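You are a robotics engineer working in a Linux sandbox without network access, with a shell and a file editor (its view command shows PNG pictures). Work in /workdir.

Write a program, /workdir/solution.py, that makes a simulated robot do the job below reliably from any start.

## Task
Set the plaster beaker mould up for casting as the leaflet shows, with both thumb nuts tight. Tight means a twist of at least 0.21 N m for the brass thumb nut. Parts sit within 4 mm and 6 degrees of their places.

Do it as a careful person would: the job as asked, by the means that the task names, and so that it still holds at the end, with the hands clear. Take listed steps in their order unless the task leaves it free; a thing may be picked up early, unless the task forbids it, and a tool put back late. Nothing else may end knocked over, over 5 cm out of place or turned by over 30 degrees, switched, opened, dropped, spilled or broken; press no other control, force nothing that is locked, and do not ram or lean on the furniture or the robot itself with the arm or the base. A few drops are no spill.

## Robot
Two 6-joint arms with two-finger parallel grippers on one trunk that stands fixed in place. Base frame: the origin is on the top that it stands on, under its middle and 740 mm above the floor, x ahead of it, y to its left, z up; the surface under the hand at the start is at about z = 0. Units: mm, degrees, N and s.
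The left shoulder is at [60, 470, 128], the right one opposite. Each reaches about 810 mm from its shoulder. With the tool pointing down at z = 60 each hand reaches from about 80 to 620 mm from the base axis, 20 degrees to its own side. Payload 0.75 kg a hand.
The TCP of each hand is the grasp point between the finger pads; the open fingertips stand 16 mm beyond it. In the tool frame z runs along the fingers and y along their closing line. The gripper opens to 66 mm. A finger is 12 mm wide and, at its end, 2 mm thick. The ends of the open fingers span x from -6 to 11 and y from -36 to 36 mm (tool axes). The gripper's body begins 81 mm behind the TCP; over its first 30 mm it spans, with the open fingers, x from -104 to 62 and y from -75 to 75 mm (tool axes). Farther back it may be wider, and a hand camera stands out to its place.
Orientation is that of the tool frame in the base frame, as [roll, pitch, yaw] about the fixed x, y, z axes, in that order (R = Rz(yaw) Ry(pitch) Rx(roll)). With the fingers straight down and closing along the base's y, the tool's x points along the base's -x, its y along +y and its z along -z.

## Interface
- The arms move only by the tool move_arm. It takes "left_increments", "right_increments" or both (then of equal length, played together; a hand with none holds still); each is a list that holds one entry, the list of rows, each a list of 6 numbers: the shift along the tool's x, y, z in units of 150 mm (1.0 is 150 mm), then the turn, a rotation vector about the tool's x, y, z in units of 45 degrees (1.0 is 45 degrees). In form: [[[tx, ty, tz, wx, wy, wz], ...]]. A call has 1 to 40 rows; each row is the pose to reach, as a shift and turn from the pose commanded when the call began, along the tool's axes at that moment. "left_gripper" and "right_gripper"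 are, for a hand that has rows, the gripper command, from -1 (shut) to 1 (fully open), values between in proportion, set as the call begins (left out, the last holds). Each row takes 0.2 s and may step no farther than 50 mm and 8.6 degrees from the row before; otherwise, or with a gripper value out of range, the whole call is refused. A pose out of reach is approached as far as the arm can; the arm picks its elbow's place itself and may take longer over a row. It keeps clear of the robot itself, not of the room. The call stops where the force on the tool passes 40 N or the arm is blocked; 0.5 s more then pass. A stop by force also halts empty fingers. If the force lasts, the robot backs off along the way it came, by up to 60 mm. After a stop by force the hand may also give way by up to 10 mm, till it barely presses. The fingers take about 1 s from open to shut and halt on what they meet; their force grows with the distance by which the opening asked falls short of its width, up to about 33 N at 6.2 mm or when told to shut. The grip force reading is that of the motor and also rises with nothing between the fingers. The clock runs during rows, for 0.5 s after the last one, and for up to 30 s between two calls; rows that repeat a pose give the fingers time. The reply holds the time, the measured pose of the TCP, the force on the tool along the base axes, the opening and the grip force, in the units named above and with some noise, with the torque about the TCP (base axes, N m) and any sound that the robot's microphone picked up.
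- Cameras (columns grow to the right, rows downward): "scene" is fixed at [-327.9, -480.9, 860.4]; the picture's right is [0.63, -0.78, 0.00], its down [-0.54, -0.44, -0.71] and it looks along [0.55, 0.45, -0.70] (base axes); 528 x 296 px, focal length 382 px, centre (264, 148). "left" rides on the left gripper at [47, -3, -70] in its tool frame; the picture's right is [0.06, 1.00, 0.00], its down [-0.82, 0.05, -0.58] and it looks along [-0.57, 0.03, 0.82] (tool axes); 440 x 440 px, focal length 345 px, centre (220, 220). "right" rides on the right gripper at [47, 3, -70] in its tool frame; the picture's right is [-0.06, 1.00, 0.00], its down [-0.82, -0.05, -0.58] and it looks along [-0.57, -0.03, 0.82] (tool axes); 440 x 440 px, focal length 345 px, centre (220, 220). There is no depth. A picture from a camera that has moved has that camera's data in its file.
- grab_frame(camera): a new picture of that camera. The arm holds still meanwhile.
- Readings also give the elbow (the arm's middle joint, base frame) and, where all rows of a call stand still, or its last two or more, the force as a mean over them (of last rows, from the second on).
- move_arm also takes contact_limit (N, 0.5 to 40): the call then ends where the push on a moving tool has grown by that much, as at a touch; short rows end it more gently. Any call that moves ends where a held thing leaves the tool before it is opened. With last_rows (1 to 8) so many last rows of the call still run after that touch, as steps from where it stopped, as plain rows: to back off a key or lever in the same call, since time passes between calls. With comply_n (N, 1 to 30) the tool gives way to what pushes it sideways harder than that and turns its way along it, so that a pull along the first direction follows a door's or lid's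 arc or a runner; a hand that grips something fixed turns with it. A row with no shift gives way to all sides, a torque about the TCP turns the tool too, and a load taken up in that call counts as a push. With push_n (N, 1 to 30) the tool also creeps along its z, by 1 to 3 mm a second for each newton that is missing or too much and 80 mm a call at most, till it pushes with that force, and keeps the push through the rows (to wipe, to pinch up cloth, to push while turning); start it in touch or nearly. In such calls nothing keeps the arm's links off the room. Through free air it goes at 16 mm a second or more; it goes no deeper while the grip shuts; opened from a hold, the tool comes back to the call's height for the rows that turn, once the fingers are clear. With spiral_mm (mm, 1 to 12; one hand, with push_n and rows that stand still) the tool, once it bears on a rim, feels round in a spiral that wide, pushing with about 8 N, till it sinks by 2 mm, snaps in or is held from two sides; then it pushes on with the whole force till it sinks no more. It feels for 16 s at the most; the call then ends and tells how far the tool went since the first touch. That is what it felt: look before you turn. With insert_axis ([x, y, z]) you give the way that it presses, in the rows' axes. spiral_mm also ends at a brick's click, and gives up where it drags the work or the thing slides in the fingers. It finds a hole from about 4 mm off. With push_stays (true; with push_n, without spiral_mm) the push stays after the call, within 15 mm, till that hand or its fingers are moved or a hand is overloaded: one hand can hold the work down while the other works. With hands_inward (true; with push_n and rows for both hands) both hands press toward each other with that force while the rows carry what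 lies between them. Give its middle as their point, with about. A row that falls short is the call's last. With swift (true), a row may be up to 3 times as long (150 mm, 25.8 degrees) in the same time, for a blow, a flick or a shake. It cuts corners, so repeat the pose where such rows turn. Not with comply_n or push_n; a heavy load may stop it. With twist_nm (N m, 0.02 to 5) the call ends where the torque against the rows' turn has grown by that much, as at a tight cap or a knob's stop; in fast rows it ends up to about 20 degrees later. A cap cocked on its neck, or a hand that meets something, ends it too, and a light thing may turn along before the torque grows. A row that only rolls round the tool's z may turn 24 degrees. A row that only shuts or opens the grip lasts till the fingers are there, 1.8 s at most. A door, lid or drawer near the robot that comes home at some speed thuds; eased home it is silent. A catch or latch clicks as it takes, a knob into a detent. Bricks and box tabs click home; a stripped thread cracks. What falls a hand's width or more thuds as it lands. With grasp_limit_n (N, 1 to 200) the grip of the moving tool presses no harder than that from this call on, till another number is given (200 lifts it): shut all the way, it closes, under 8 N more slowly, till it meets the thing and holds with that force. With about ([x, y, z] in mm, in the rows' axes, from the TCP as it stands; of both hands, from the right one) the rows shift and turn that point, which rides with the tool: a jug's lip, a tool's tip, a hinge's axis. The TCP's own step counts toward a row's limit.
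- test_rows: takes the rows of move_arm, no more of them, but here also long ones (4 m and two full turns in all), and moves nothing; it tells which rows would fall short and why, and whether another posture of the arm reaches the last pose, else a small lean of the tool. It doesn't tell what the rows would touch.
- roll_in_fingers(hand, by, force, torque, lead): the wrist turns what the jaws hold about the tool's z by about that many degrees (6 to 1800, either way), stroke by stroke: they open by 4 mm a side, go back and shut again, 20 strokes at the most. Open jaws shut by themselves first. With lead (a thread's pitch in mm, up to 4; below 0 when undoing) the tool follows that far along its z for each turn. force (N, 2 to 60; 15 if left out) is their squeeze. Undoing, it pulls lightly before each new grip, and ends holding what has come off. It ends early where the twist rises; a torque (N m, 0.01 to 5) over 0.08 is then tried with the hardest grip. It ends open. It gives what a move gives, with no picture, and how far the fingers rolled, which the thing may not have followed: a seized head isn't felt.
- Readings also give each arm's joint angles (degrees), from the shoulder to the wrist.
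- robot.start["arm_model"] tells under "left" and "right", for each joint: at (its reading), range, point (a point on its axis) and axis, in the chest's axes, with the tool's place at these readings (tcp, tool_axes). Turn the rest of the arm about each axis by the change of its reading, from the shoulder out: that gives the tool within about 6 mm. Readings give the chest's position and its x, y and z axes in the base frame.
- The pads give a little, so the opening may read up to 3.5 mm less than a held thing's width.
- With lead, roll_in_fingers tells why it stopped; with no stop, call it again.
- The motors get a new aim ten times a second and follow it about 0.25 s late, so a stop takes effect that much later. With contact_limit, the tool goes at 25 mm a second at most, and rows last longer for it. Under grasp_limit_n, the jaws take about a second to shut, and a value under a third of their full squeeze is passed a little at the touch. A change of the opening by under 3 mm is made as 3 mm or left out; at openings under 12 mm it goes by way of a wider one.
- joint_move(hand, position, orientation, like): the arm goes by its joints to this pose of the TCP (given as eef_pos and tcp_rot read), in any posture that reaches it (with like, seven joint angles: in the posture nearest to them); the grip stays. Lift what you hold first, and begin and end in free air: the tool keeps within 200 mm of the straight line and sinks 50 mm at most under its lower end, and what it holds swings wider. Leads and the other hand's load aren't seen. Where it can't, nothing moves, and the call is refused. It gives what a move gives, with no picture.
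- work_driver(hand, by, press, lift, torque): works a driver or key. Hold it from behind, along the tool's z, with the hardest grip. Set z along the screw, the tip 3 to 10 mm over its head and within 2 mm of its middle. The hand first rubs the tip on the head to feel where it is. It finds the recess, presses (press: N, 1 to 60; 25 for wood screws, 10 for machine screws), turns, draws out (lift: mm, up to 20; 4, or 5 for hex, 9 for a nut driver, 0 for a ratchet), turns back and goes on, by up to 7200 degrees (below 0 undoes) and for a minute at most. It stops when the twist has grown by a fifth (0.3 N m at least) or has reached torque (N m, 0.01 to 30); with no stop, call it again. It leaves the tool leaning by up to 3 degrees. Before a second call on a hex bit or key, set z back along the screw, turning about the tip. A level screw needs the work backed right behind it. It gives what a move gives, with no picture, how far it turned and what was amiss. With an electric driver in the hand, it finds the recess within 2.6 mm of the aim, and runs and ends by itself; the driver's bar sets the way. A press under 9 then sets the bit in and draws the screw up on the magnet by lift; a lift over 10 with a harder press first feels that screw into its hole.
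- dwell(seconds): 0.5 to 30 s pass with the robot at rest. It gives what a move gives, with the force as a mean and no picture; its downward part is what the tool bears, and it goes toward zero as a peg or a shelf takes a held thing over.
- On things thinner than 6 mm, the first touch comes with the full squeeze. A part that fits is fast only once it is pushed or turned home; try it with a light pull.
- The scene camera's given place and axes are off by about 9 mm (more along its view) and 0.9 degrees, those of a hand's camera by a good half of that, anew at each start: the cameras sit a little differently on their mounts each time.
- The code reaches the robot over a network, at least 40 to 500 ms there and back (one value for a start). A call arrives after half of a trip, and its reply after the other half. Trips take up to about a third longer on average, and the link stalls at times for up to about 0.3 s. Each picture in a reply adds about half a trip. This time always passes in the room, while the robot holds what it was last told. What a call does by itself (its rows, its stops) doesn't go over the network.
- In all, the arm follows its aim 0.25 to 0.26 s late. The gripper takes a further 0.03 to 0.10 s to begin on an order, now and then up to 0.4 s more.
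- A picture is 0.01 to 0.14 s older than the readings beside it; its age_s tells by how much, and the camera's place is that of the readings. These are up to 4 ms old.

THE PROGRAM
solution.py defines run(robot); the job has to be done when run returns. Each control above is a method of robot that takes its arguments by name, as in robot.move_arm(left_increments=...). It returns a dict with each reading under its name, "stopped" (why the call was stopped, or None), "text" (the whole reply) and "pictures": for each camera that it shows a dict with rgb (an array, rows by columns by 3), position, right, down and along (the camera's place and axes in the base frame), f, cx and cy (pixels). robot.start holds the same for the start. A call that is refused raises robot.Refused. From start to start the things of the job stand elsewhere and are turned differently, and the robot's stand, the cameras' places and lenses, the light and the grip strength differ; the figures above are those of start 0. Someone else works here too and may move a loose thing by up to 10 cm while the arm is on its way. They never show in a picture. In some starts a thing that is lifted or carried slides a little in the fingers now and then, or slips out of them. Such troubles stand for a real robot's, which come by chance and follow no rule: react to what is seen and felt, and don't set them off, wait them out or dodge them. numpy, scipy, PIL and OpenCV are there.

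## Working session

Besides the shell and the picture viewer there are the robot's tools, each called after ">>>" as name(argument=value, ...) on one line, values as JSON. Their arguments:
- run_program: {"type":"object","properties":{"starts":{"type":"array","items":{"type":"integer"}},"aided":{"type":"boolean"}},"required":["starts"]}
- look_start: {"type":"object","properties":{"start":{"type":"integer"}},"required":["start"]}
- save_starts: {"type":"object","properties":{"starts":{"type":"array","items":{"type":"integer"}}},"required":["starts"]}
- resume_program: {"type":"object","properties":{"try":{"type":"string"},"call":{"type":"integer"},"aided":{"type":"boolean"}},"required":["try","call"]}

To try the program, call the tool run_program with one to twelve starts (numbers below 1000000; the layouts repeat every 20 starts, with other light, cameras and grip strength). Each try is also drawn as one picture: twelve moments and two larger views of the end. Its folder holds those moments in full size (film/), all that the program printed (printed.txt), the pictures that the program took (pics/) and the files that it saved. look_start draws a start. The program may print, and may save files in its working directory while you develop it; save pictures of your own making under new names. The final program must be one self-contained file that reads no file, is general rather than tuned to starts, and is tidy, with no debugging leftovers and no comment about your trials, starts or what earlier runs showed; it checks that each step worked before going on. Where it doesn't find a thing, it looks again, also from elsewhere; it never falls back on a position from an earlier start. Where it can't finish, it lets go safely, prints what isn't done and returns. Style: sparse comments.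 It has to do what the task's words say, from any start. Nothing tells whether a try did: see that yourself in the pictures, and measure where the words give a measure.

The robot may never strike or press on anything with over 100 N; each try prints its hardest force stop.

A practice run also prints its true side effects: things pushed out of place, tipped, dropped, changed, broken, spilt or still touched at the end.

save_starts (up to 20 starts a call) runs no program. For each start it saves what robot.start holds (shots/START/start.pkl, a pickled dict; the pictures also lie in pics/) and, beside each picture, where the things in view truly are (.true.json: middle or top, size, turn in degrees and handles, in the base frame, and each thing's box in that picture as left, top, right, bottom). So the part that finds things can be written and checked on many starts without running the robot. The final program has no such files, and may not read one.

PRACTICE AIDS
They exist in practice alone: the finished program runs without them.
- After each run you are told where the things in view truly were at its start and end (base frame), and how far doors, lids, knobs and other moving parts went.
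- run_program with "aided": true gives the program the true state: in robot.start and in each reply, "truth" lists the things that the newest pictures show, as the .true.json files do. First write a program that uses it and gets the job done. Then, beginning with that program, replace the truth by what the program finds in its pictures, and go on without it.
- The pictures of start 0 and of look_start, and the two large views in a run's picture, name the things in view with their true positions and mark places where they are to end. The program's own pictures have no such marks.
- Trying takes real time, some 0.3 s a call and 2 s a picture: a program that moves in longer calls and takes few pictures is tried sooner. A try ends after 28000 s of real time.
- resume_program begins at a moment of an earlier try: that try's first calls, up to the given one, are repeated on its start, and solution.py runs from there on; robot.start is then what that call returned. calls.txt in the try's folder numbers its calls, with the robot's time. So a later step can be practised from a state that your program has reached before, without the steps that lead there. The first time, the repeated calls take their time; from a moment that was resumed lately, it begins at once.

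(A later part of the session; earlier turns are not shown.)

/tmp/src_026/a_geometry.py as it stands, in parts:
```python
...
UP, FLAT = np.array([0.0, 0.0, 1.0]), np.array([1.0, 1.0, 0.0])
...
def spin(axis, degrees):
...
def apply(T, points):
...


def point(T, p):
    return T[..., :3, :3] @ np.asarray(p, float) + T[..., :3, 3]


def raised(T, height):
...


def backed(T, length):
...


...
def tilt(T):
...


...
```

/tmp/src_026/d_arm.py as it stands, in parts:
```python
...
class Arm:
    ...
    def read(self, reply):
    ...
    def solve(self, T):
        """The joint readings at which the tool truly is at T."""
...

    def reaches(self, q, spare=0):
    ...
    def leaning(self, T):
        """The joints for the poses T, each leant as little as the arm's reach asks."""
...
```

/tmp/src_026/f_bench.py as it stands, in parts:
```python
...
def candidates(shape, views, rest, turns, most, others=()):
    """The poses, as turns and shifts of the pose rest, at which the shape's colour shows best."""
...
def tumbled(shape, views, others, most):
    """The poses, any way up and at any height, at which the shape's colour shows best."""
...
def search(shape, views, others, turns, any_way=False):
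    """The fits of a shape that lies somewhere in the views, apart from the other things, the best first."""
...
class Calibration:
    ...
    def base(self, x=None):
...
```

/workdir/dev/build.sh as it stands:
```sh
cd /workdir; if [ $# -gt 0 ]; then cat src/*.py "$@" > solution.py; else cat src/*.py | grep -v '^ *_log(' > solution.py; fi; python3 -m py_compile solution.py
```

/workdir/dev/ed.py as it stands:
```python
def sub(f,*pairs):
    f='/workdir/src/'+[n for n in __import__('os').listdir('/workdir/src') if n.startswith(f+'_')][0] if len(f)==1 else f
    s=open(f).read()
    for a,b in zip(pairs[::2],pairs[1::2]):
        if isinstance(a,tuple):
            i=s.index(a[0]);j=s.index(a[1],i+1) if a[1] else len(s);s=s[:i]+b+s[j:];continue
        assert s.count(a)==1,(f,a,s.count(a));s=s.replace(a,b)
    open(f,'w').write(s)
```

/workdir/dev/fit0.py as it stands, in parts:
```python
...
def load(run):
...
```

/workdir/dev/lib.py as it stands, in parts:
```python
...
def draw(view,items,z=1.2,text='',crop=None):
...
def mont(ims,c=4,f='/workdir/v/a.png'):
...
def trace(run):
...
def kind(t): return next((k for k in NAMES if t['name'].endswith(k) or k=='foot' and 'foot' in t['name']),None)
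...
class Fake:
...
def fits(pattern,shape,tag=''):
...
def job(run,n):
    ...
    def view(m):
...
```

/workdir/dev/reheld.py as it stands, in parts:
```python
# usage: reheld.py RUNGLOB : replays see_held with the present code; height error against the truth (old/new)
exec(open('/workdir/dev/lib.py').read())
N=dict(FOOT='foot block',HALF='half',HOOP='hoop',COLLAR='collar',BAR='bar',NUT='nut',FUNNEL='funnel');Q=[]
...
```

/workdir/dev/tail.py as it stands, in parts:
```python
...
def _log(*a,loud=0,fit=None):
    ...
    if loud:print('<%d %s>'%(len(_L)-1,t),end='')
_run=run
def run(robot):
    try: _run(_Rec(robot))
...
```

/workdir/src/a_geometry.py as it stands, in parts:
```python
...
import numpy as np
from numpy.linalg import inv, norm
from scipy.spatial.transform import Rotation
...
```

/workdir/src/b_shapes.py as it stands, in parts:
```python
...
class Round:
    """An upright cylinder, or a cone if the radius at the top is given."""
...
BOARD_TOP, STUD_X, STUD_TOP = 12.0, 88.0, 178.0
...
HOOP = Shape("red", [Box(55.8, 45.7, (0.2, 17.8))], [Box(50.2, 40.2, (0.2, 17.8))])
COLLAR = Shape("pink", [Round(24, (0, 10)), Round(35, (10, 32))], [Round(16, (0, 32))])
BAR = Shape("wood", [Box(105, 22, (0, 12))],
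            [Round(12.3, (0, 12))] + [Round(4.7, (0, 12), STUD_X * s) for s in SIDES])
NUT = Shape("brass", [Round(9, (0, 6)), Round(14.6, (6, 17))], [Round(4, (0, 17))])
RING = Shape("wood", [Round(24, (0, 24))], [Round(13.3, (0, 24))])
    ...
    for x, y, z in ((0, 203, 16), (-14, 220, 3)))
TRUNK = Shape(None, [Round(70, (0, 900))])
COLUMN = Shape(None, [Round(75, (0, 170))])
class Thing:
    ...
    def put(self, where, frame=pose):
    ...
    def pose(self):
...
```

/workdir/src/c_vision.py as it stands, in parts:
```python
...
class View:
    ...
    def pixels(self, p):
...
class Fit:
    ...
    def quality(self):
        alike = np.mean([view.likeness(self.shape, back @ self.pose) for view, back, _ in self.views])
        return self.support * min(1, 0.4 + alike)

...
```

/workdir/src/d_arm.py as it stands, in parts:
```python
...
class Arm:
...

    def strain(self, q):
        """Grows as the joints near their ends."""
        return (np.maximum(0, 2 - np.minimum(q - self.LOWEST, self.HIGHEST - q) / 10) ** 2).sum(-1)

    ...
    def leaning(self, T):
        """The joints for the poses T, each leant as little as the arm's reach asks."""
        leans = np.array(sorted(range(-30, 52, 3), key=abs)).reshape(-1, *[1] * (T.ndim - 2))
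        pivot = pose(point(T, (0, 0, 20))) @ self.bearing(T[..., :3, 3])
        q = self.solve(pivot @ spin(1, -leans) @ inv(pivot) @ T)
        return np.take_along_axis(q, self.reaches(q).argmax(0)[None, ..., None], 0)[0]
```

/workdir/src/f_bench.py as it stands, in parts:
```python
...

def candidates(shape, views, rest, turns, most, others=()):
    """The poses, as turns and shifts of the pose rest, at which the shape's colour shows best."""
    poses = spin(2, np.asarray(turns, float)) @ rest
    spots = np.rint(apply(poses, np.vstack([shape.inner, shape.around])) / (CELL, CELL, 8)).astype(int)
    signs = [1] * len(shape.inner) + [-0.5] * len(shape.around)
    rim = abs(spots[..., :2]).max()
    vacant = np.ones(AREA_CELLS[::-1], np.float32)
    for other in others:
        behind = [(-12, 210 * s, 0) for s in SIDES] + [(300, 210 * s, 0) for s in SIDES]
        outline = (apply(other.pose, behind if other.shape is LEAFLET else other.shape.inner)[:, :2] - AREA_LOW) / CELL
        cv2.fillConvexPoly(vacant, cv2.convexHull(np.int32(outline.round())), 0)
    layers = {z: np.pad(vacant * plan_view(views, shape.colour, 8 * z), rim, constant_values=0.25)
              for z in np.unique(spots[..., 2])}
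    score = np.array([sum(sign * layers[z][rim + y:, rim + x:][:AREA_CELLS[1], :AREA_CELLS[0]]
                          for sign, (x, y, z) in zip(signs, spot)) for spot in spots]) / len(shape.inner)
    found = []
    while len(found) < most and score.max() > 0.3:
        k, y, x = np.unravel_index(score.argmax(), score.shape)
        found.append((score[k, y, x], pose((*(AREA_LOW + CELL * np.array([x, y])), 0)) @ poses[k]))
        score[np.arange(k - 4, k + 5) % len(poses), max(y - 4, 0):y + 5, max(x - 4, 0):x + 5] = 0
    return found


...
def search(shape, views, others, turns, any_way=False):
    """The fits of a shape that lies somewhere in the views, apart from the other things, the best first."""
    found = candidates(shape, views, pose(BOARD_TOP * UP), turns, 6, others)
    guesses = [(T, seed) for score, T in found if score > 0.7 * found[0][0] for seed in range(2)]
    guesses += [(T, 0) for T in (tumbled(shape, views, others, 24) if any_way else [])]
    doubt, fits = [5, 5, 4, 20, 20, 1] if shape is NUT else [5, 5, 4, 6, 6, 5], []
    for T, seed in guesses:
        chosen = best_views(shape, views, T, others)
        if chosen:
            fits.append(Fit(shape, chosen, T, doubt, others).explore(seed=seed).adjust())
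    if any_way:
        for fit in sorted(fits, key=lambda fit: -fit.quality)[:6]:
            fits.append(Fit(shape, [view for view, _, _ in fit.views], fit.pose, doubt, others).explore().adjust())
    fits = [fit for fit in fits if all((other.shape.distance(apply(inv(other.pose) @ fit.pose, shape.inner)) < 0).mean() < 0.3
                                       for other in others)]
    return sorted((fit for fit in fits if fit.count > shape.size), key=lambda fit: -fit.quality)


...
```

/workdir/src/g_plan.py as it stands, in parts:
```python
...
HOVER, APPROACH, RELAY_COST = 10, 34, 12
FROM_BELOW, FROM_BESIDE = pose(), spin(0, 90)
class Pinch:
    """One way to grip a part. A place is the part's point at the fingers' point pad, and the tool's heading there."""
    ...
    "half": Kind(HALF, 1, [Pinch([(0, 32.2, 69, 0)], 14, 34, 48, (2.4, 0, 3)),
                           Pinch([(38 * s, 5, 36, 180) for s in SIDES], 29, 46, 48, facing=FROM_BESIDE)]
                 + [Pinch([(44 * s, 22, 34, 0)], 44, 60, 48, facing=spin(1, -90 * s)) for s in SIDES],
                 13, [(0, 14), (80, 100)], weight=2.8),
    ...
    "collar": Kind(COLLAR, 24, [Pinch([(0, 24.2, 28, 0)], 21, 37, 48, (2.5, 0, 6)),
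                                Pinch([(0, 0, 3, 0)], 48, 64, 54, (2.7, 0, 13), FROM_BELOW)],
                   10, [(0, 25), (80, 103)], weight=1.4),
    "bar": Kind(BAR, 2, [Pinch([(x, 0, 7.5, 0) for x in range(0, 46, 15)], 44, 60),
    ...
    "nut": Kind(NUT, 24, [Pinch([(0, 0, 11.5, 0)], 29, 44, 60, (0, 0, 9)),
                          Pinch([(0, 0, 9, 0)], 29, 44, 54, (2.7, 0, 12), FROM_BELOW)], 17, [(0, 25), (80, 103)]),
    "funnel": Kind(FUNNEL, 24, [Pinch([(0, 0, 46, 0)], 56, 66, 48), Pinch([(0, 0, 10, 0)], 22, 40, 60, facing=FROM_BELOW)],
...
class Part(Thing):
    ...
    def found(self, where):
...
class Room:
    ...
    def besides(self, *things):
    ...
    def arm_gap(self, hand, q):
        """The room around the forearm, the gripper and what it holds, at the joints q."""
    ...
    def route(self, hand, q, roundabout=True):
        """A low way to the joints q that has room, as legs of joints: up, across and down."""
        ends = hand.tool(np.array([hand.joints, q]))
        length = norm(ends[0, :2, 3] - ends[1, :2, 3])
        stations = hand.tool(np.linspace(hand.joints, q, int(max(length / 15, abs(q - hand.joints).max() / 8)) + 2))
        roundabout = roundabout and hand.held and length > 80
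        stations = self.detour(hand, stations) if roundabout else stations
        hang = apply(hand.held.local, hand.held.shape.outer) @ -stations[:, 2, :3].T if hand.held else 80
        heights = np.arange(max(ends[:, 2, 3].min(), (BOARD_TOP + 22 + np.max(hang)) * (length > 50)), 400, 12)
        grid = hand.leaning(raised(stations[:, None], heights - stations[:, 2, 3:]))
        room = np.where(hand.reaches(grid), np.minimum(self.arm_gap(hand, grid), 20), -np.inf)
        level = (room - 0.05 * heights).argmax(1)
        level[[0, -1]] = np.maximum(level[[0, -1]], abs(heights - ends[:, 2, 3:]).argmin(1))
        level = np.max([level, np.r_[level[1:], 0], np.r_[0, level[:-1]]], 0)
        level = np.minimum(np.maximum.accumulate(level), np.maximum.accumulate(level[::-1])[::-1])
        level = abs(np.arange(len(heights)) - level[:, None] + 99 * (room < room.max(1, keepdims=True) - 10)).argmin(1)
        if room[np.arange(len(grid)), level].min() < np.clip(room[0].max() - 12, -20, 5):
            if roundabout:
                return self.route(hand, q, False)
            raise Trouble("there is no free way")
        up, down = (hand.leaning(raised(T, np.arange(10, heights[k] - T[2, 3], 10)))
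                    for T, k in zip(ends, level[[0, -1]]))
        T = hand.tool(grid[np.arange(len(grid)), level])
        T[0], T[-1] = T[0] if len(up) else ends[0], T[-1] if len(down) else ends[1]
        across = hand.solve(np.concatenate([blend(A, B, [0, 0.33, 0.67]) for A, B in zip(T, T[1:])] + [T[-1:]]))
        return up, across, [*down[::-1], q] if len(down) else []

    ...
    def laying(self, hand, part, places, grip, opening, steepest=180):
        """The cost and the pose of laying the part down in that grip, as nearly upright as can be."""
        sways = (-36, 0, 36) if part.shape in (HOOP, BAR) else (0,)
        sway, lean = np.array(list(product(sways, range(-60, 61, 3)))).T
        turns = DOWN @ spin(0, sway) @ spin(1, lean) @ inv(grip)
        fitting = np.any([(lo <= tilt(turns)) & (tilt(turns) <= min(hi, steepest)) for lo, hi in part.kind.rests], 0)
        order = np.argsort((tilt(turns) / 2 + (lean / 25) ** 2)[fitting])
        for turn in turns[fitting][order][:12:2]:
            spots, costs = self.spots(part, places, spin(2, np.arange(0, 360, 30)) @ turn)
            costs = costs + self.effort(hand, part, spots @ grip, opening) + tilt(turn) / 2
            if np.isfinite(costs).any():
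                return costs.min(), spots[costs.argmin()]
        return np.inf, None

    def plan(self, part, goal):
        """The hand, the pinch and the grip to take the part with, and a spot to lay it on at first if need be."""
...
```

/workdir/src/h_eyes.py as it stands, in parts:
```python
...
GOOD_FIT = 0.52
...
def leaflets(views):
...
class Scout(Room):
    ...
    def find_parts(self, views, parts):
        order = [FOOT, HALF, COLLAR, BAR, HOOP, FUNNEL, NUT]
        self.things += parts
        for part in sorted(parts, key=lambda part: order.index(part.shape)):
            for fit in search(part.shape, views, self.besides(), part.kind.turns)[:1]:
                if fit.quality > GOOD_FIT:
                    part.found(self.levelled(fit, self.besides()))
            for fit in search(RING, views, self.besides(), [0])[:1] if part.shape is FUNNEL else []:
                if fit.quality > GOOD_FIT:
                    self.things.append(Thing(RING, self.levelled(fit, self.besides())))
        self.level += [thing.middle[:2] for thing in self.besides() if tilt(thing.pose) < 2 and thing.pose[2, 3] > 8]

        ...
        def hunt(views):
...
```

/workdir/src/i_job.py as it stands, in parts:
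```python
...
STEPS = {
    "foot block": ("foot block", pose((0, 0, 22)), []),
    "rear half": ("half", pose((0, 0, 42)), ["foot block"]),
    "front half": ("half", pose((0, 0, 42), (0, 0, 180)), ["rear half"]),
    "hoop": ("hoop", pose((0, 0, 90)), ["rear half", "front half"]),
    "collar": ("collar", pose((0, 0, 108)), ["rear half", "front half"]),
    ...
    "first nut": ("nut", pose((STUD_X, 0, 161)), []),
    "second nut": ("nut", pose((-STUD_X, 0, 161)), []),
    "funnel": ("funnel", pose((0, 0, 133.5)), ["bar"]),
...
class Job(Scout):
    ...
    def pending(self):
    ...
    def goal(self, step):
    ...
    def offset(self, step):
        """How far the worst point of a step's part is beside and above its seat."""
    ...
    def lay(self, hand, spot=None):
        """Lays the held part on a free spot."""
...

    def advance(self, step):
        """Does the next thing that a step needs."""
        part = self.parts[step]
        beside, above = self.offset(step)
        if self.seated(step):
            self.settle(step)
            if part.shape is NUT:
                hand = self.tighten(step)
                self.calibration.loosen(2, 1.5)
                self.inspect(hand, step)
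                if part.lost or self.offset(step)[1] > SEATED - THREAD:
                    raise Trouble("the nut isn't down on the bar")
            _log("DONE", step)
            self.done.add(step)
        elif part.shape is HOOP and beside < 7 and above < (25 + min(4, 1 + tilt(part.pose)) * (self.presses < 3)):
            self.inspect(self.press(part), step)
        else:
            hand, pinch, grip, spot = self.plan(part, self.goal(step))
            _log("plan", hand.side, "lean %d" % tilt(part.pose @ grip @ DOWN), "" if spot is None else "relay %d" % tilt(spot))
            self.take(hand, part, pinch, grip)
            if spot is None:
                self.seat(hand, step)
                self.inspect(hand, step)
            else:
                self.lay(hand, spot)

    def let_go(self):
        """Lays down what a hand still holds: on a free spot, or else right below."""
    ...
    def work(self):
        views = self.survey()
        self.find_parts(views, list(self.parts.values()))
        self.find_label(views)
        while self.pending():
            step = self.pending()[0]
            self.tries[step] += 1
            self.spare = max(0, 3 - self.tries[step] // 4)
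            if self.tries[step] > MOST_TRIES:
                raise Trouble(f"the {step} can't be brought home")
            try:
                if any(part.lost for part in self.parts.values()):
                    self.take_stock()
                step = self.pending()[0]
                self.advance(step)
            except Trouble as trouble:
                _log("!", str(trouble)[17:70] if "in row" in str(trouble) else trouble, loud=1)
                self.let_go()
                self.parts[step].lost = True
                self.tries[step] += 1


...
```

>>> run_program(starts=[15,16,17,18], aided=true)

```text
start 15: the program ran to its end; ended at 1638 s after 636 calls; force stops 0; side effects: none; picture: runs/028_start15/film.png
truly, at the start (base frame, mm): mould clamp base middle [368.0, 146.0, 101.0], turned 156.0 degrees; plaster foot block middle [460.0, 365.0, 29.0], turned -90.0 degrees; plaster mould half middle [352.0, 365.0, 50.0], turned -90.0 degrees; plaster mould half middle [242.0, 430.0, 50.0], turned -71.0 degrees; mould hoop middle [446.0, -308.0, 19.0], turned -26.0 degrees; plaster pouring collar middle [495.0, -24.0, 28.0], turned 176.0 degrees; wooden clamp bar middle [200.0, -196.0, 16.0], turned 48.0 degrees; slip funnel middle [465.0, -100.0, 43.0], turned -90.0 degrees; brass thumb nut middle [403.0, -118.0, 21.0], turned 82.0 degrees; brass thumb nut middle [319.0, -223.0, 21.0], turned 11.0 degrees; mould board middle [375.0, 75.0, 6.0], turned -90.0 degrees; wooden funnel ring middle [465.0, -100.0, 24.0], turned -90.0 degrees; mould leaflet middle [640.0, 345.0, 133.0], turned -90.0 degrees
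truly, at the end (base frame, mm): mould clamp base middle [368.0, 146.0, 101.0], turned 156.0 degrees; plaster foot block middle [460.0, 365.0, 29.0], turned -90.0 degrees; plaster mould half middle [352.0, 365.0, 50.0], turned -90.0 degrees; plaster mould half middle [296.0, -18.0, 50.0], turned -49.0 degrees; mould hoop middle [299.0, -131.0, 21.0], turned -99.0 degrees; plaster pouring collar middle [467.0, 244.0, 28.0], turned 139.0 degrees; wooden clamp bar middle [272.0, 407.0, 18.0], turned -90.0 degrees; slip funnel middle [366.0, 2.0, 39.0], turned 39.0 degrees; brass thumb nut middle [472.0, -193.0, 21.0], turned 51.0 degrees; orange t-shirt middle [359.0, 621.0, 35.0], its own corners (two of the hem, then the upper outer ends) [[279.0, 626.0, 2.0], [356.0, 645.0, 2.0], [376.0, 521.0, 1.0], [299.0, 693.0, 3.0]], the middle of its top edge [452.0, 569.0, 2.0], 18% lying open; mould leaflet middle [640.0, 345.0, 133.0], turned -90.0 degrees
hoop:<67 f89/90 e5><67 p0 ><69 ! there is no free way><79 f89/90 e5><79 p0 ><81 ! there is no free way><91 f89/90 e5><91 p0 ><93 ! there is no free way><103 f89/90 e5><103 p0 ><105 ! there is no free way><115 f89/90 e5><115 p0 ><117 ! there is no free way><127 f89/90 e5><127 p0 ><129 ! there is no free way>FAIL|funnel:<151 f68/69 e6><151 p0 >OK|rear h:<195 f0/0 e4><195 p0 >OK|second:<218 f89/90 e6><218 p0 >OK|first :<262 f179/180 e6><262 p1 >102><292 f89/90 e6><292 ! no grip takes the nut to its place><303 f89/90 e6><303 p0 >OK|bar:<348 f0/0 e6><348 p0 >0><376 f11/11 e5><376 p0 >OK|collar:<420 f16/16 e3><420 p0 >OK|hoop:<441 ! there is no free way><452 f26/26 e5><475 f0/0 e5><475 p0 >OK|funnel:<499 f69/69 e6><499 p0 >0><519 p0 >OK|rear h:<546 f0/0 e5><546 p0 >OK|second:<570 f89/90 e6><570 p0 >OK|first :<615 f89/90 e5><615 p0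 >OK|The mould is set up.

start 16: the program ran to its end; ended at 1471 s after 569 calls; force stops 0; side effects: none; picture: runs/028_start16/film.png
truly, at the start (base frame, mm): mould clamp base middle [277.0, 47.0, 101.0], turned 11.0 degrees; plaster foot block middle [410.0, 315.0, 29.0], turned -90.0 degrees; plaster mould half middle [302.0, 315.0, 50.0], turned -90.0 degrees; plaster mould half middle [123.0, 318.0, 43.0], turned 71.0 degrees; mould hoop middle [421.0, -357.0, 19.0], turned -75.0 degrees; plaster pouring collar middle [352.0, 198.0, 28.0], turned -29.0 degrees; wooden clamp bar middle [203.0, -297.0, 18.0], turned 5.0 degrees; slip funnel middle [452.0, -33.0, 39.0], turned 113.0 degrees; brass thumb nut middle [304.0, -132.0, 21.0], turned -109.0 degrees; brass thumb nut middle [311.0, -211.0, 21.0], turned 131.0 degrees; mould board middle [325.0, 25.0, 6.0], turned -90.0 degrees; wooden funnel ring middle [415.0, -150.0, 24.0], turned -90.0 degrees; mould leaflet middle [597.0, 290.0, 133.0], turned -91.0 degrees
truly, at the end (base frame, mm): mould clamp base middle [277.0, 47.0, 101.0], turned 11.0 degrees; plaster foot block middle [410.0, 315.0, 29.0], turned -90.0 degrees; plaster mould half middle [268.0, 183.0, 50.0], turned 150.0 degrees; plaster mould half middle [123.0, 318.0, 43.0], turned 71.0 degrees; mould hoop middle [324.0, -103.0, 21.0], turned -180.0 degrees; plaster pouring collar middle [363.0, 177.0, 28.0], turned -87.0 degrees; wooden clamp bar middle [221.0, -268.0, 18.0], turned 128.0 degrees; slip funnel middle [431.0, -268.0, 40.0], turned -76.0 degrees; brass thumb nut middle [233.0, -116.0, 21.0], turned 110.0 degrees; brass thumb nut middle [309.0, -207.0, 21.0], turned 129.0 degrees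; orange t-shirt middle [309.0, 571.0, 35.0], its own corners (two of the hem, then the upper outer ends) [[229.0, 576.0, 2.0], [306.0, 595.0, 2.0], [326.0, 471.0, 1.0], [249.0, 643.0, 3.0]], the middle of its top edge [402.0, 519.0, 2.0], 18% lying open; mould leaflet middle [597.0, 290.0, 133.0], turned -91.0 degrees
collar:<69 f178/180 e5><69 p1 >102><119 ! the collar is not in sight>funnel:<142 f68/68 e4><142 p0 >OK|second:<186 f89/90 e5><186 p0 >OK|rear h:<231 f0/0 e4><231 p0 >OK|hoop:<254 f18/19 e5><254 p0 >OK|first :<299 f0/0 e4><299 p0 >OK|bar:<322 f0/180 e4><322 p0 >OK|collar:<346 f0/0 e5><346 p0 >OK|funnel:<369 f68/69 e4><369 p0 >OK|second:<412 f89/90 e5><412 p0 >OK|rear h:<458 f0/0 e5><458 p0 >OK|hoop:<482 f89/90 e4><482 p0 >OK|first :<524 f90/90 e4><524 p0 >OK|bar:<568 f0/180 e4><568 p0 >OK|The mould is set up.

start 17: the program ran to its end; ended at 1687 s after 646 calls; force stops 0; side effects: none; picture: runs/028_start17/film.png
truly, at the start (base frame, mm): mould clamp base middle [334.0, 41.0, 101.0], turned -93.0 degrees; plaster foot block middle [410.0, 315.0, 29.0], turned -90.0 degrees; plaster mould half middle [268.0, 354.0, 50.0], turned 107.0 degrees; plaster mould half middle [168.0, 251.0, 50.0], turned -90.0 degrees; mould hoop middle [350.0, -360.0, 19.0], turned 156.0 degrees; plaster pouring collar middle [367.0, 205.0, 28.0], turned 90.0 degrees; wooden clamp bar middle [113.0, -185.0, 14.0], turned -32.0 degrees; slip funnel middle [282.0, -129.0, 39.0], turned 113.0 degrees; brass thumb nut middle [464.0, 49.0, 21.0], turned 85.0 degrees; brass thumb nut middle [428.0, -225.0, 21.0], turned 116.0 degrees; wooden funnel ring middle [415.0, -150.0, 24.0], turned -90.0 degrees; mould board middle [325.0, 25.0, 6.0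], turned -90.0 degrees; mould leaflet middle [595.0, 310.0, 133.0], turned -91.0 degrees
truly, at the end (base frame, mm): mould clamp base middle [334.0, 41.0, 101.0], turned -93.0 degrees; plaster foot block middle [410.0, 315.0, 29.0], turned -90.0 degrees; plaster mould half middle [186.0, 46.0, 34.0], turned 147.0 degrees; plaster mould half middle [167.0, 251.0, 50.0], turned -89.0 degrees; mould hoop middle [291.0, -166.0, 21.0], turned -88.0 degrees; plaster pouring collar middle [274.0, 329.0, 28.0], turned -83.0 degrees; wooden clamp bar middle [114.0, -187.0, 14.0], turned -36.0 degrees; slip funnel middle [76.0, -34.0, 19.0], turned 110.0 degrees; brass thumb nut middle [316.0, 224.0, 26.0], turned -46.0 degrees; brass thumb nut middle [200.0, -136.0, 21.0], turned -177.0 degrees; orange t-shirt middle [309.0, 571.0, 35.0], its own corners (two of the hem, then the upper outer ends) [[229.0, 576.0, 2.0], [306.0, 595.0, 2.0], [326.0, 471.0, 1.0], [249.0, 643.0, 3.0]], the middle of its top edge [402.0, 519.0, 2.0], 18% lying open; mould leaflet middle [595.0, 310.0, 133.0], turned -91.0 degrees
rear h:<68 f0/0 e3><68 p0 >OK|hoop:<92 f0/0 e6><92 p0 >OK|second:<114 f178/180 e5><114 p1 >102><120 ! the nut isn't where it was><131 f179/180 e6><131 p1 >102><161 f0/0 e7><161 p0 >OK|collar:<186 f163/164 e2><186 p1 >102><219 f179/180 e4><219 p1 >96><250 f90/90 e3><250 p0 >OK|first :<291 f90/90 e4><291 ! no grip takes the nut to its place><301 f90/90 e3><301 ! no grip takes the nut to its place><312 f90/90 e4><312 ! no grip takes the nut to its place><322 f90/90 e4><322 ! no grip takes the nut to its place>funnel:<326 ! the funnel isn't where it was><336 f69/69 e6><354 ! there is no free way><377 ! the funnel is not in sight>bar:<403 f4/5 e6><403 p0 >OK|rear h:<446 !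 the half is not in sight>hoop:<471 f89/90 e6><471 p0 >OK|second:<514 f89/90 e5><514 p0 ><519 ! the nut isn't where it was><530 f90/90 e5><530 p0 ><535 ! the nut isn't where it was><547 f89/90 e5><547 p0 ><552 ! the nut isn't where it was><563 f90/90 e5><563 p0 ><568 ! the nut isn't where it was><579 f88/90 e5><579 p0 >OK|collar:<624 f90/90 e4><624 p0 >OK|The mould is set up.

start 18: the program ran to its end; ended at 1640 s after 628 calls; force stops 0; side effects: none; picture: runs/028_start18/film.png
truly, at the start (base frame, mm): mould clamp base middle [315.0, 35.0, 101.0], turned -89.0 degrees; plaster foot block middle [394.0, 327.0, 29.0], turned -89.0 degrees; plaster mould half middle [286.0, 325.0, 50.0], turned -89.0 degrees; mould hoop middle [454.0, -327.0, 18.0], turned -77.0 degrees; plaster pouring collar middle [412.0, 212.0, 28.0], turned -89.0 degrees; wooden clamp bar middle [165.0, -248.0, 18.0], turned 58.0 degrees; slip funnel middle [440.0, 19.0, 39.0], turned -81.0 degrees; brass thumb nut middle [423.0, 105.0, 21.0], turned 102.0 degrees; brass thumb nut middle [315.0, -216.0, 21.0], turned -87.0 degrees; wooden funnel ring middle [409.0, -138.0, 24.0], turned -89.0 degrees; mould board middle [315.0, 35.0, 6.0], turned -89.0 degrees; mould leaflet middle [590.0, 295.0, 133.0], turned -90.0 degrees
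truly, at the end (base frame, mm): mould clamp base middle [315.0, 35.0, 101.0], turned -89.0 degrees; plaster foot block middle [394.0, 327.0, 29.0], turned -89.0 degrees; plaster mould half middle [297.0, 269.0, 50.0], turned -52.0 degrees; plaster mould half middle [158.0, 259.0, 50.0], turned 128.0 degrees; mould hoop middle [352.0, -218.0, 21.0], turned 119.0 degrees; plaster pouring collar middle [412.0, 233.0, 28.0], turned 113.0 degrees; wooden clamp bar middle [173.0, -26.0, 18.0], turned -91.0 degrees; slip funnel middle [190.0, 109.0, 39.0], turned -170.0 degrees; brass thumb nut middle [324.0, -147.0, 21.0], turned 21.0 degrees; brass thumb nut middle [218.0, -144.0, 21.0], turned -8.0 degrees; orange t-shirt middle [309.0, 571.0, 35.0], its own corners (two of the hem, then the upper outer ends) [[229.0, 576.0, 2.0], [306.0, 595.0, 2.0], [326.0, 471.0, 1.0], [249.0, 643.0, 3.0]], the middle of its top edge [402.0, 519.0, 2.0], 18% lying open; mould leaflet middle [590.0, 295.0, 133.0], turned -90.0 degrees
rear h:<68 f12/13 e3><68 p0 >OK|first :<111 f87/90 e5><111 p0 >OK|funnel:<157 f68/69 e2><157 p0 >OK|hoop:<201 f0/0 e3><201 p0 >OK|collar:<224 f37/38 e4><224 p0 >OK|second:<268 f0/0 e2><268 p0 >OK|bar:<291 f0/180 e4><291 p0 >OK|rear h:<314 f0/0 e3><314 p0 >OK|first :<337 f0/0 e3><337 p0 >OK|funnel:<361 f68/69 e3><361 p0 >OK|hoop:<405 f89/90 e4><405 p0 >OK|collar:<450 f0/0 e4><450 p0 >OK|second:<475 f178/180 e3><475 p1 >102><475 ! there is no free way><485 f178/180 e3><485 p1 >102><520 f89/90 e3><520 p0 ><531 ! there is no free way><552 f88/90 e3><552 p0 ><563 ! there is no free way><582 f0/0 e4><582 p0 >OK|bar:<607 f15/165 e3><607 p0 >OK|The mould is set up.
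```

```bash
cd /workdir; cat > /tmp/c.py <<'E'
exec(open('/workdir/dev/lib.py').read())
import traceback
def why(fn):
    try:fn();print('ok')
    except Trouble as e:
        tb=sys.exc_info()[2]
        while tb.tb_next:tb=tb.tb_next
        v=tb.tb_frame.f_locals;print(e)
        if 'room' in v:print(v['hand'].joints.round(),v['q'].round(),v['ends'][:,:3,3].round(),v['heights'][[0,-1]],'\n',v['room'].max(1).round())
for run,n in(('028_start15',69),('028_start15',441),('028_start17',354),('028_start18',475),('028_start18',531),('028_start18',563)):
    J=job(run,n);print(run,n,[w for w in J.L[n][2]['who'] if w not in('call','play','follow','w')])
J=job('028_start15',69);p=J.parts['hoop'];h,pin,g,s=J.plan(p,J.base.pose@STEPS['hoop'][1])
why(lambda:J.route(h,h.leaning(backed(p.pose@g,APPROACH))))
J=job('028_start18',475);p=J.parts['second nut'];f=[f for f in pickle.load(open('runs/028_start18/fits.pkl','rb')) if f['n']==475][-1];p.found(f['pose']);h,pin,g,s=J.plan(p,J.base.pose@STEPS['second nut'][1])
why(lambda:J.route(h,h.leaning(raised(backed(p.pose@g,APPROACH),56))))
J=job('028_start18',531);p=J.parts['second nut'];h=J.hands[J.L[531][1]['camera']=='right'];h.held=p;p.put(p.pose,h.tool);J.go=lambda h,q:(J.route(h,q),1/0)
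why(lambda:J.lay(h))
E
python3 /tmp/c.py 2>&1 | tail -32
```

```text
028_start15 69 ['swing', 'travel', 'park', 'go', 'take', '_work']
028_start15 441 ['slide', 'release', 'set_down', 'lay', '_work']
028_start17 354 ['look', 'view_of', 'another_view', 'views_round', 'relocate', '_work']
028_start18 475 ['look', 'view_of', 'another_view', 'views_round', 'relocate', '_work']
028_start18 531 ['look', 'take', '_work']
028_start18 563 ['look', 'take', '_work']
ok
there is no free way
[ 76.  44.  50.  -9.  99. 138.] [  77.   14.   95.  -19.   63. -116.] [[211.  18.  93.]
 [213. -44. 118.]] [114. 390.] 
 [20. 20. 20. 20. 20. 20. 20. 20. 20. 20. 20. 20. 20. 20. 20. 20. 20. 20. 20. 20. 20. 20. 20. 20. 20. 19. 11.  5.  5.  4.  9. 16. 20.]
there is no free way
[-80.  43.  70.  55.  44. -42.] [-84.  53.  48.  24. 110.  36.] [[ 285. -123.   58.]
 [ 185.   14.   52.]] [ 58.32 394.32] 
 [20. 20. 20. 20. 20. 20. 18. 15. 13. 10.  8.  5.  3.]
```

```bash
cd /workdir; cat > dev/hunt.py <<'E'
# usage: hunt.py RUN step a b : any-way search on the pictures of calls a..b
exec(open('/workdir/dev/lib.py').read())
I=[]
for run,st,a,b in zip(*[iter(sys.argv[1:])]*4):
    a,b=int(a),int(b);J=job(run,a);p=J.parts[st];p.lost=True
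    V=[J.view(n) for n in range(a,b+1) if J.L[n][0]=='grab_frame'];print(run,[v.n for v in V],{(tuple(t['centre']),t['tilt']) for v in V for t in J.L[v.n][2].get('truth') or [] if p.name[:4] in t['name']})
    t=time.time();fs=search(p.shape,V,J.besides(),p.kind.turns,True);last=None
    for f in sorted(fs,key=lambda f:-f.evidence)[:12]:
        s='%.2f/%d e%d %s t%d'%(f.quality,len(f.views),round(f.evidence,-1),point(f.pose,p.shape.middle).round(),round(tilt(f.pose)))
        if s[:4]!=last:print(' ',s)
        last=s[:4]
    print(' %.0fs'%(time.time()-t));I+=[draw(v,[(p.shape,inv(v.camera)@f.pose) for f in fs[:1]],.6,str(v.n)) for v in V[:5]]
mont(I,5)
E
python3 dev/hunt.py 028_start16 collar 88 99 028_start17 'rear half' 415 428 028_start17 funnel 349 360
```

```text
028_start16 [91, 93, 95, 98] {((342.0, 185.0, 45.0), 90)}
  0.51/3 e170 [336. 185.  46.] t90
  0.50/3 e160 [336. 185.  46.] t90
  0.49/3 e110 [344. 191.  46.] t93
  0.48/3 e100 [344. 191.  46.] t93
  0.43/3 e60 [345. 191.  45.] t94
  0.41/3 e50 [338. 186.  45.] t84
  0.38/3 e30 [337. 186.  45.] t85
 15s
028_start17 [416, 420, 422, 424, 426, 428] {((186.0, 46.0, 34.0), 90), ((168.0, 251.0, 50.0), 0), ((179.0, 72.0, 75.0), 0)}
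  0.39/3 e60 [188.  55.  26.] t173
  0.40/3 e50 [182.  46.  30.] t155
  0.39/3 e50 [182.  46.  30.] t155
  0.38/3 e50 [188.  56.  32.] t172
  0.39/3 e50 [186.  52.  24.] t168
  0.37/3 e30 [189.  54.  43.] t13
  0.38/3 e30 [185.  51.  26.] t166
  0.37/3 e20 [189.  54.  43.] t13
  0.36/3 e20 [189.  52.  34.] t13
 22s
028_start17 [350, 352, 354, 356, 358, 360] {((76.0, -34.0, 19.0), 68), ((415.0, -150.0, 24.0), 0)}
  0.70/3 e340 [ 71. -35.  20.] t68
  0.69/3 e330 [ 71. -35.  20.] t68
  0.67/3 e320 [ 71. -35.  20.] t69
  0.66/3 e310 [ 71. -35.  20.] t69
  0.67/3 e300 [ 71. -35.  20.] t68
  0.66/3 e300 [ 71. -35.  20.] t68
 14s
```

View /workdir/v/a.png

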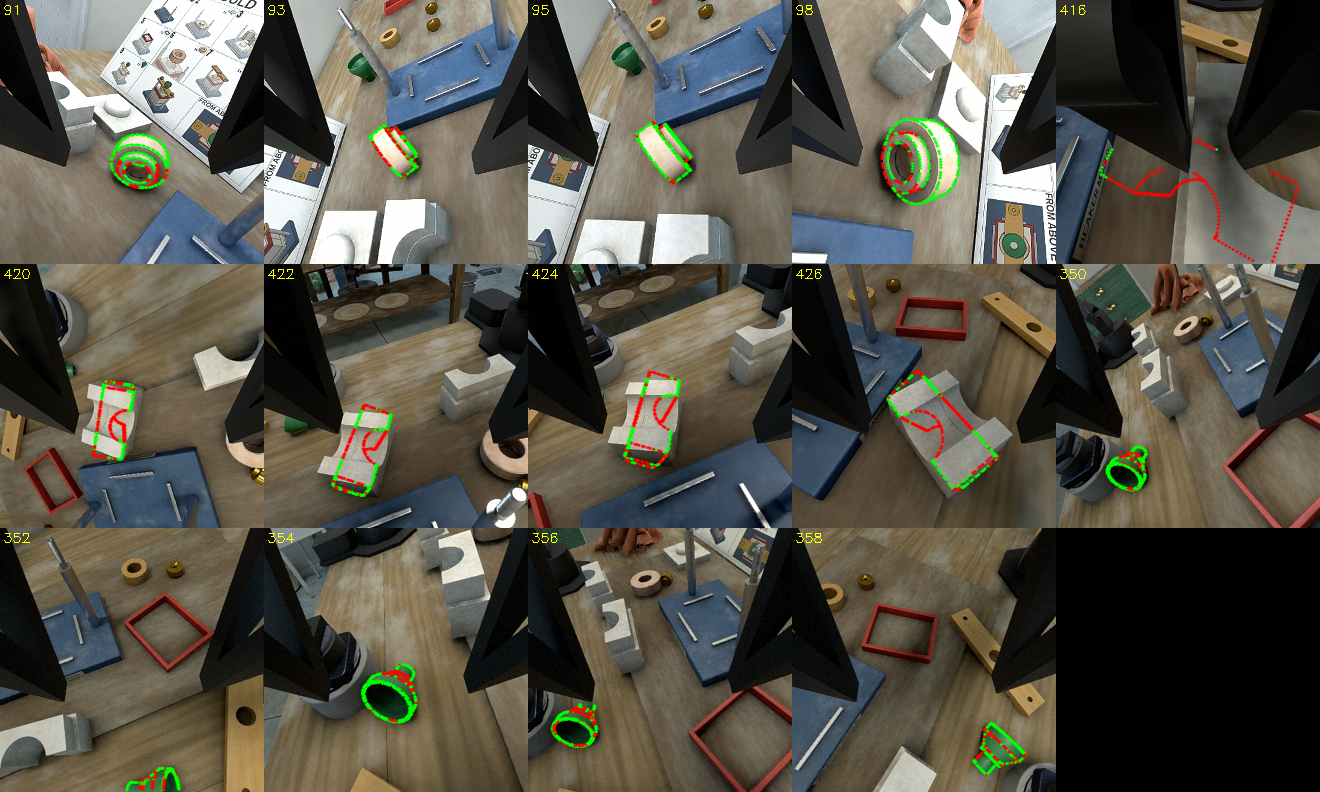

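```bash
cd /workdir; cat > /tmp/c.py <<'E'
exec(open('/workdir/dev/lib.py').read())
I=[]
def crop(v,sh,T,z,plain=0):
    u=v.pixels(point(inv(v.camera)@T,sh.middle));o=draw(v,[] if plain else [(sh,inv(v.camera)@T)],z);c=((439-u)*z).astype(int);o=np.pad(o,((150,150),(150,150),(0,0)));return o[c[1]:c[1]+300,c[0]:c[0]+300]
J=job('028_start16',88);p=J.parts['collar'];p.lost=True;V=[J.view(n) for n in(91,95,98)]
f=search(COLLAR,V,J.besides(),[0],True)[0];print(f.quality,f.support)
I+=[crop(v,COLLAR,f.pose,2,k) for v in V[1:] for k in(1,0)]
F=[f for f in pickle.load(open('runs/028_start17/fits.pkl','rb')) if f['shape']=='NUT' and 514<=f['n']<=519];print([(f['n'],f['tag'],round(f['q'],2),round(f['support'],2)) for f in F])
J=job('028_start17',519);I+=[crop(J.view(n),NUT,F[0]['pose'],3,k) for n in (F[0]['views'][0][0],519) for k in(1,0)]
mont(I,4)
E
python3 /tmp/c.py
```

```text
0.5071098 0.7507782191467305
[(514, 'hunt', 0.86, 0.86), (517, 'take', np.float32(0.8), 0.88), (519, 'take', np.float32(0.43), 0.81), (519, 'take', np.float32(0.46), 0.83)]
```

View /workdir/v/a.png

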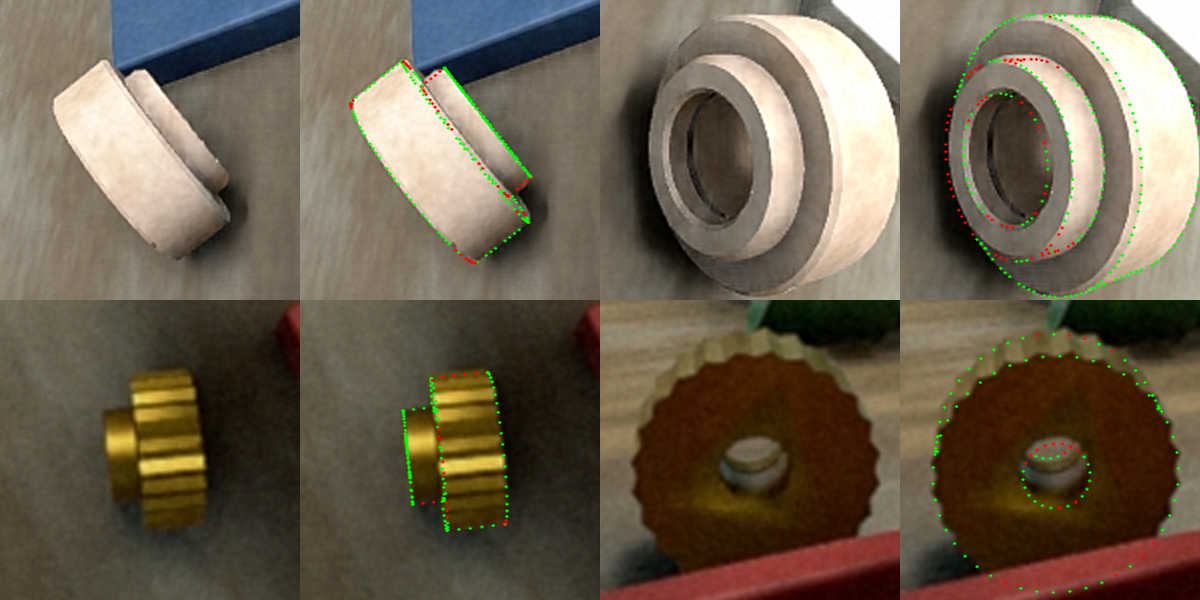

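```bash
cd /workdir; cat > /tmp/e.py <<'E'
exec(open('/workdir/dev/ed.py').read())
sub('b','Round(24, (0, 10)), Round(35','Round(21.8, (0, 10), top=24.5), Round(35','[Round(70, (0, 900))]','[Round(64, (0, 140)), Round(48, (0, 900))]')
sub('c','min(1, 0.4 + alike)','min(1, 0.4 + 1.5 * alike)')
sub('d',('        return np.take_along_axis(q, self.reaches',None),'''        excess = abs(q - self.limited(q)).sum(-1)
        costs = 0.3 * abs(leans) + excess + 100 * (excess > 0)
        return self.limited(np.take_along_axis(q, costs.argmin(0)[None, ..., None], 0)[0])


''','''    def strain(self''','''    def limited(self, q):
        return np.clip(q, self.LOWEST, self.HIGHEST)

    def strain(self''')
sub('f','''    guesses += [(T, 0) for T in (tumbled(shape, views, others, 24) if any_way else [])]
''','''    if any_way:
        for rest in pose(turn=[(90, 0, 0), (180, 0, 0), (-90, 0, 0), (0, 90, 0), (0, -90, 0)])[:5 if len(turns) > 1 else 2]:
            rest = raised(rest, BOARD_TOP - apply(rest, shape.outer)[:, 2].min())
            guesses += [(T, 0) for _, T in candidates(shape, views, rest, range(0, 360, 6), 3, others, 0.2)]
        guesses += [(T, 0) for T in tumbled(shape, views, others, 20)]
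''','most, others=()):','most, others=(), least=0.3):','score.max() > 0.3:','score.max() > least:')
sub('g','29, 46, 48, facing=FROM_BESIDE)]','29, 46, 48,\n                                 facing=FROM_BESIDE @ spin(2, 90))]',
'''(2.7, 0, 13), FROM_BELOW)],
                   10, [(0, 25), (80, 103)]''','''(2.7, 0, 13), FROM_BELOW),
                                Pinch([(0, 31, 21, 0)], 22, 38, facing=FROM_BESIDE)],
                   10, [(0, 58), (80, 103)]''',
'''(2.7, 0, 12), FROM_BELOW)], 17, [(0, 25), (80, 103)]),''','''(2.7, 0, 12), FROM_BELOW),
                          Pinch([(0, 0, 11.5, 0)], 29, 44, 12, (0, 0, 9), spin(1, 102)),
                          Pinch([(0, 0, 8.5, 0)], 17, 32, 18, facing=FROM_BESIDE)], 17, [(0, 58), (80, 103)]),''',
'if part.shape in (HOOP, BAR) else (0,)','if abs(grip[2, 1]) > 0.7 else (0,)',
'''        room = np.where(hand.reaches(grid), np.minimum(self.arm_gap(hand, grid), 20), -np.inf)
''','''        rolled_over = abs(grid[..., 5] - hand.solve(stations)[:, 5:]) > 90
        room = np.where(rolled_over, -np.inf, np.minimum(self.arm_gap(hand, grid), 20))
''',
'np.clip(room[0].max() - 12, -20, 5)','np.clip(min(room[0].max() - 12, room[-1].max() - 3), -20, 3)',
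'return up, across, [*down','return up, hand.limited(across), [*down')
sub('i','''            hand, pinch, grip, spot = self.plan(part, self.goal(step))
''','''            try:
                hand, pinch, grip, spot = self.plan(part, self.goal(step))
            except Trouble:
                self.swap(step)
                raise
''','''    def advance(self''','''    def swap(self, step):
        """Lets a step use the other part of its kind, if neither is on the base yet."""
        for other in self.pending()[1:2]:
            if STEPS[other][0] == STEPS[step][0] and self.offset(step)[0] > 40:
                self.parts[step], self.parts[other] = self.parts[other], self.parts[step]

    def advance(self''')
E
python3 /tmp/e.py; cat > dev/reg.py <<'E'
# usage: reg.py RUN... : find_parts on the recorded survey, against the truth
exec(open('/workdir/dev/lib.py').read())
for run in sys.argv[1:]:
    L=trace(run);N=[n for n,(a,k,r) in enumerate(L) if a=='grab_frame' and 'survey' in r['who']];J=job(run,N[-1]);V=[J.view(n) for n in N]
    J.things=[J.base]+leaflets(V);J.find_parts(V,list(J.parts.values()));T={(t['name'],*t['centre'],t['tilt']) for n in [0]+N for t in L[n][2]['truth'] if 'tilt' in t}
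    o=J.base.pose[:3,3]*FLAT-np.array([t[1:4] for t in T if 'clamp base' in t[0]][0])*FLAT;out=[]
    for p in J.things[2:]:
        t=min((t for t in T if getattr(p,'name','ring')[:4] in t[0]),key=lambda t:norm(p.middle-t[1:4]));e=norm(p.middle-o-t[1:4]);dt=tilt(p.pose)-t[4]
        if e>5 or abs(dt)>6:out.append('%s e%.0f t%.0f/%d'%(t[0],e,tilt(p.pose),t[4]))
    print(run,len(J.things),*out,flush=True)
E
(python3 dev/reg.py 025_start1 026_start2 026_start3 025_start4 025_start5 027_start6 027_start7 027_start8 027_start9 027_start10 > /tmp/o1 2>&1 & (python3 dev/hunt.py 028_start16 collar 88 99 028_start17 'rear half' 418 428 | grep -A2 start; python3 dev/reg.py 027_start11 027_start12 026_start13 027_start14 028_start15 028_start16 028_start17 028_start18) > /tmp/o2 2>&1; wait); cat /tmp/o1 /tmp/o2
```

```text
025_start1 12
026_start2 12
026_start3 11
025_start4 11
025_start5 11
027_start6 12
027_start7 12 brass thumb nut e4 t31/46
027_start8 12 brass thumb nut e5 t26/55
027_start9 12 mould hoop e5 t0/0 wooden funnel ring e500 t13/0
027_start10 12
028_start16 [91, 93, 95, 98] {((342.0, 185.0, 45.0), 90)}
  0.62/3 e290 [336. 185.  45.] t90
  0.60/3 e270 [336. 185.  45.] t90
--
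028_start17 [420, 422, 424, 426, 428] {((186.0, 46.0, 34.0), 90), ((168.0, 251.0, 50.0), 0)}
  0.95/3 e810 [182.  45.  35.] t90
  0.94/3 e800 [182.  45.  35.] t90
027_start11 12
027_start12 11
026_start13 11 brass thumb nut e2 t10/0
027_start14 11
028_start15 12 wooden funnel ring e496 t6/0
028_start16 12
028_start17 12
028_start18 12
```

```bash
cd /workdir; cat > /tmp/c.py <<'E'
exec(open('/workdir/dev/lib.py').read())
for run in sys.argv[1:]:
    L=trace(run);N=[n for n,(a,k,r) in enumerate(L) if a=='grab_frame' and 'survey' in r['who']];J=job(run,N[-1]+9);V=[J.view(n) for n in N]
    O=[t for t in J.besides() if t.shape not in(RING,NUT)]
    print(run[9:],[('%.2f/%.2f/%d'%(f.quality,f.support,len(f.views)),*f.pose[:3,3].round().astype(int).tolist()) for f in search(RING,V,O,[0])[:1]],flush=True)
E
(python3 /tmp/c.py 025_start1 026_start2 026_start3 025_start4 025_start5 027_start6 027_start7 027_start8 027_start9 > /tmp/o1 2>&1 & python3 /tmp/c.py 027_start10 027_start11 027_start12 026_start13 027_start14 028_start15 028_start16 028_start17 028_start18 > /tmp/o2 2>&1; wait); cat /tmp/o1 /tmp/o2
```

```text
1 [('0.95/0.95/3', 414, -158, 12)]
2 [('0.96/0.96/3', 469, -102, 10)]
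3 []
4 [('0.39/0.39/1', 566, -572, 19)]
5 [('0.33/0.33/1', 560, -575, 12)]
6 [('0.92/0.92/3', 420, -150, 10)]
7 [('0.93/0.93/3', 411, -150, 11)]
8 [('0.88/0.88/3', 466, -197, 10)]
9 [('0.60/0.60/1', 582, -579, 9)]
10 [('0.91/0.91/3', 469, -102, 10)]
11 [('0.95/0.95/3', 470, -152, 11)]
12 []
13 [('0.33/0.33/3', 129, -186, 9)]
14 [('0.14/0.17/2', 430, -439, 12)]
15 [('0.75/0.75/1', 559, -590, 10)]
16 [('0.95/0.95/3', 412, -150, 10)]
17 [('0.92/0.92/3', 410, -154, 11)]
18 [('0.95/0.95/3', 413, -137, 11)]
```

```bash
cd /workdir; cat > /tmp/e.py <<'E'
exec(open('/workdir/dev/ed.py').read())
sub('h','''                if fit.quality > GOOD_FIT:
                    self.things.append''','''                if fit.quality > GOOD_FIT and len(fit.views) > 1:
                    self.things.append''')
sub('i','''            except Trouble as trouble:
                _log(''','''            except (Trouble, LinAlgError):
                _log(*_why(), loud=1)
                _XX(''',('                _XX(','                self.let_go()'),'','''        except Trouble as trouble:
            print''','''        except (Trouble, LinAlgError) as trouble:
            print''')
sub('a','import inv, norm','import LinAlgError, inv, norm')
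sub('/workdir/dev/tail.py','_run=run\n','''def _why():
    t=str(__import__("sys").exc_info()[1]);return '!','slip' if 'left the tool' in t else t[:70]
_run=run
''')
E
python3 /tmp/e.py; sh dev/build.sh dev/tail.py
```

```text
(no output)
```

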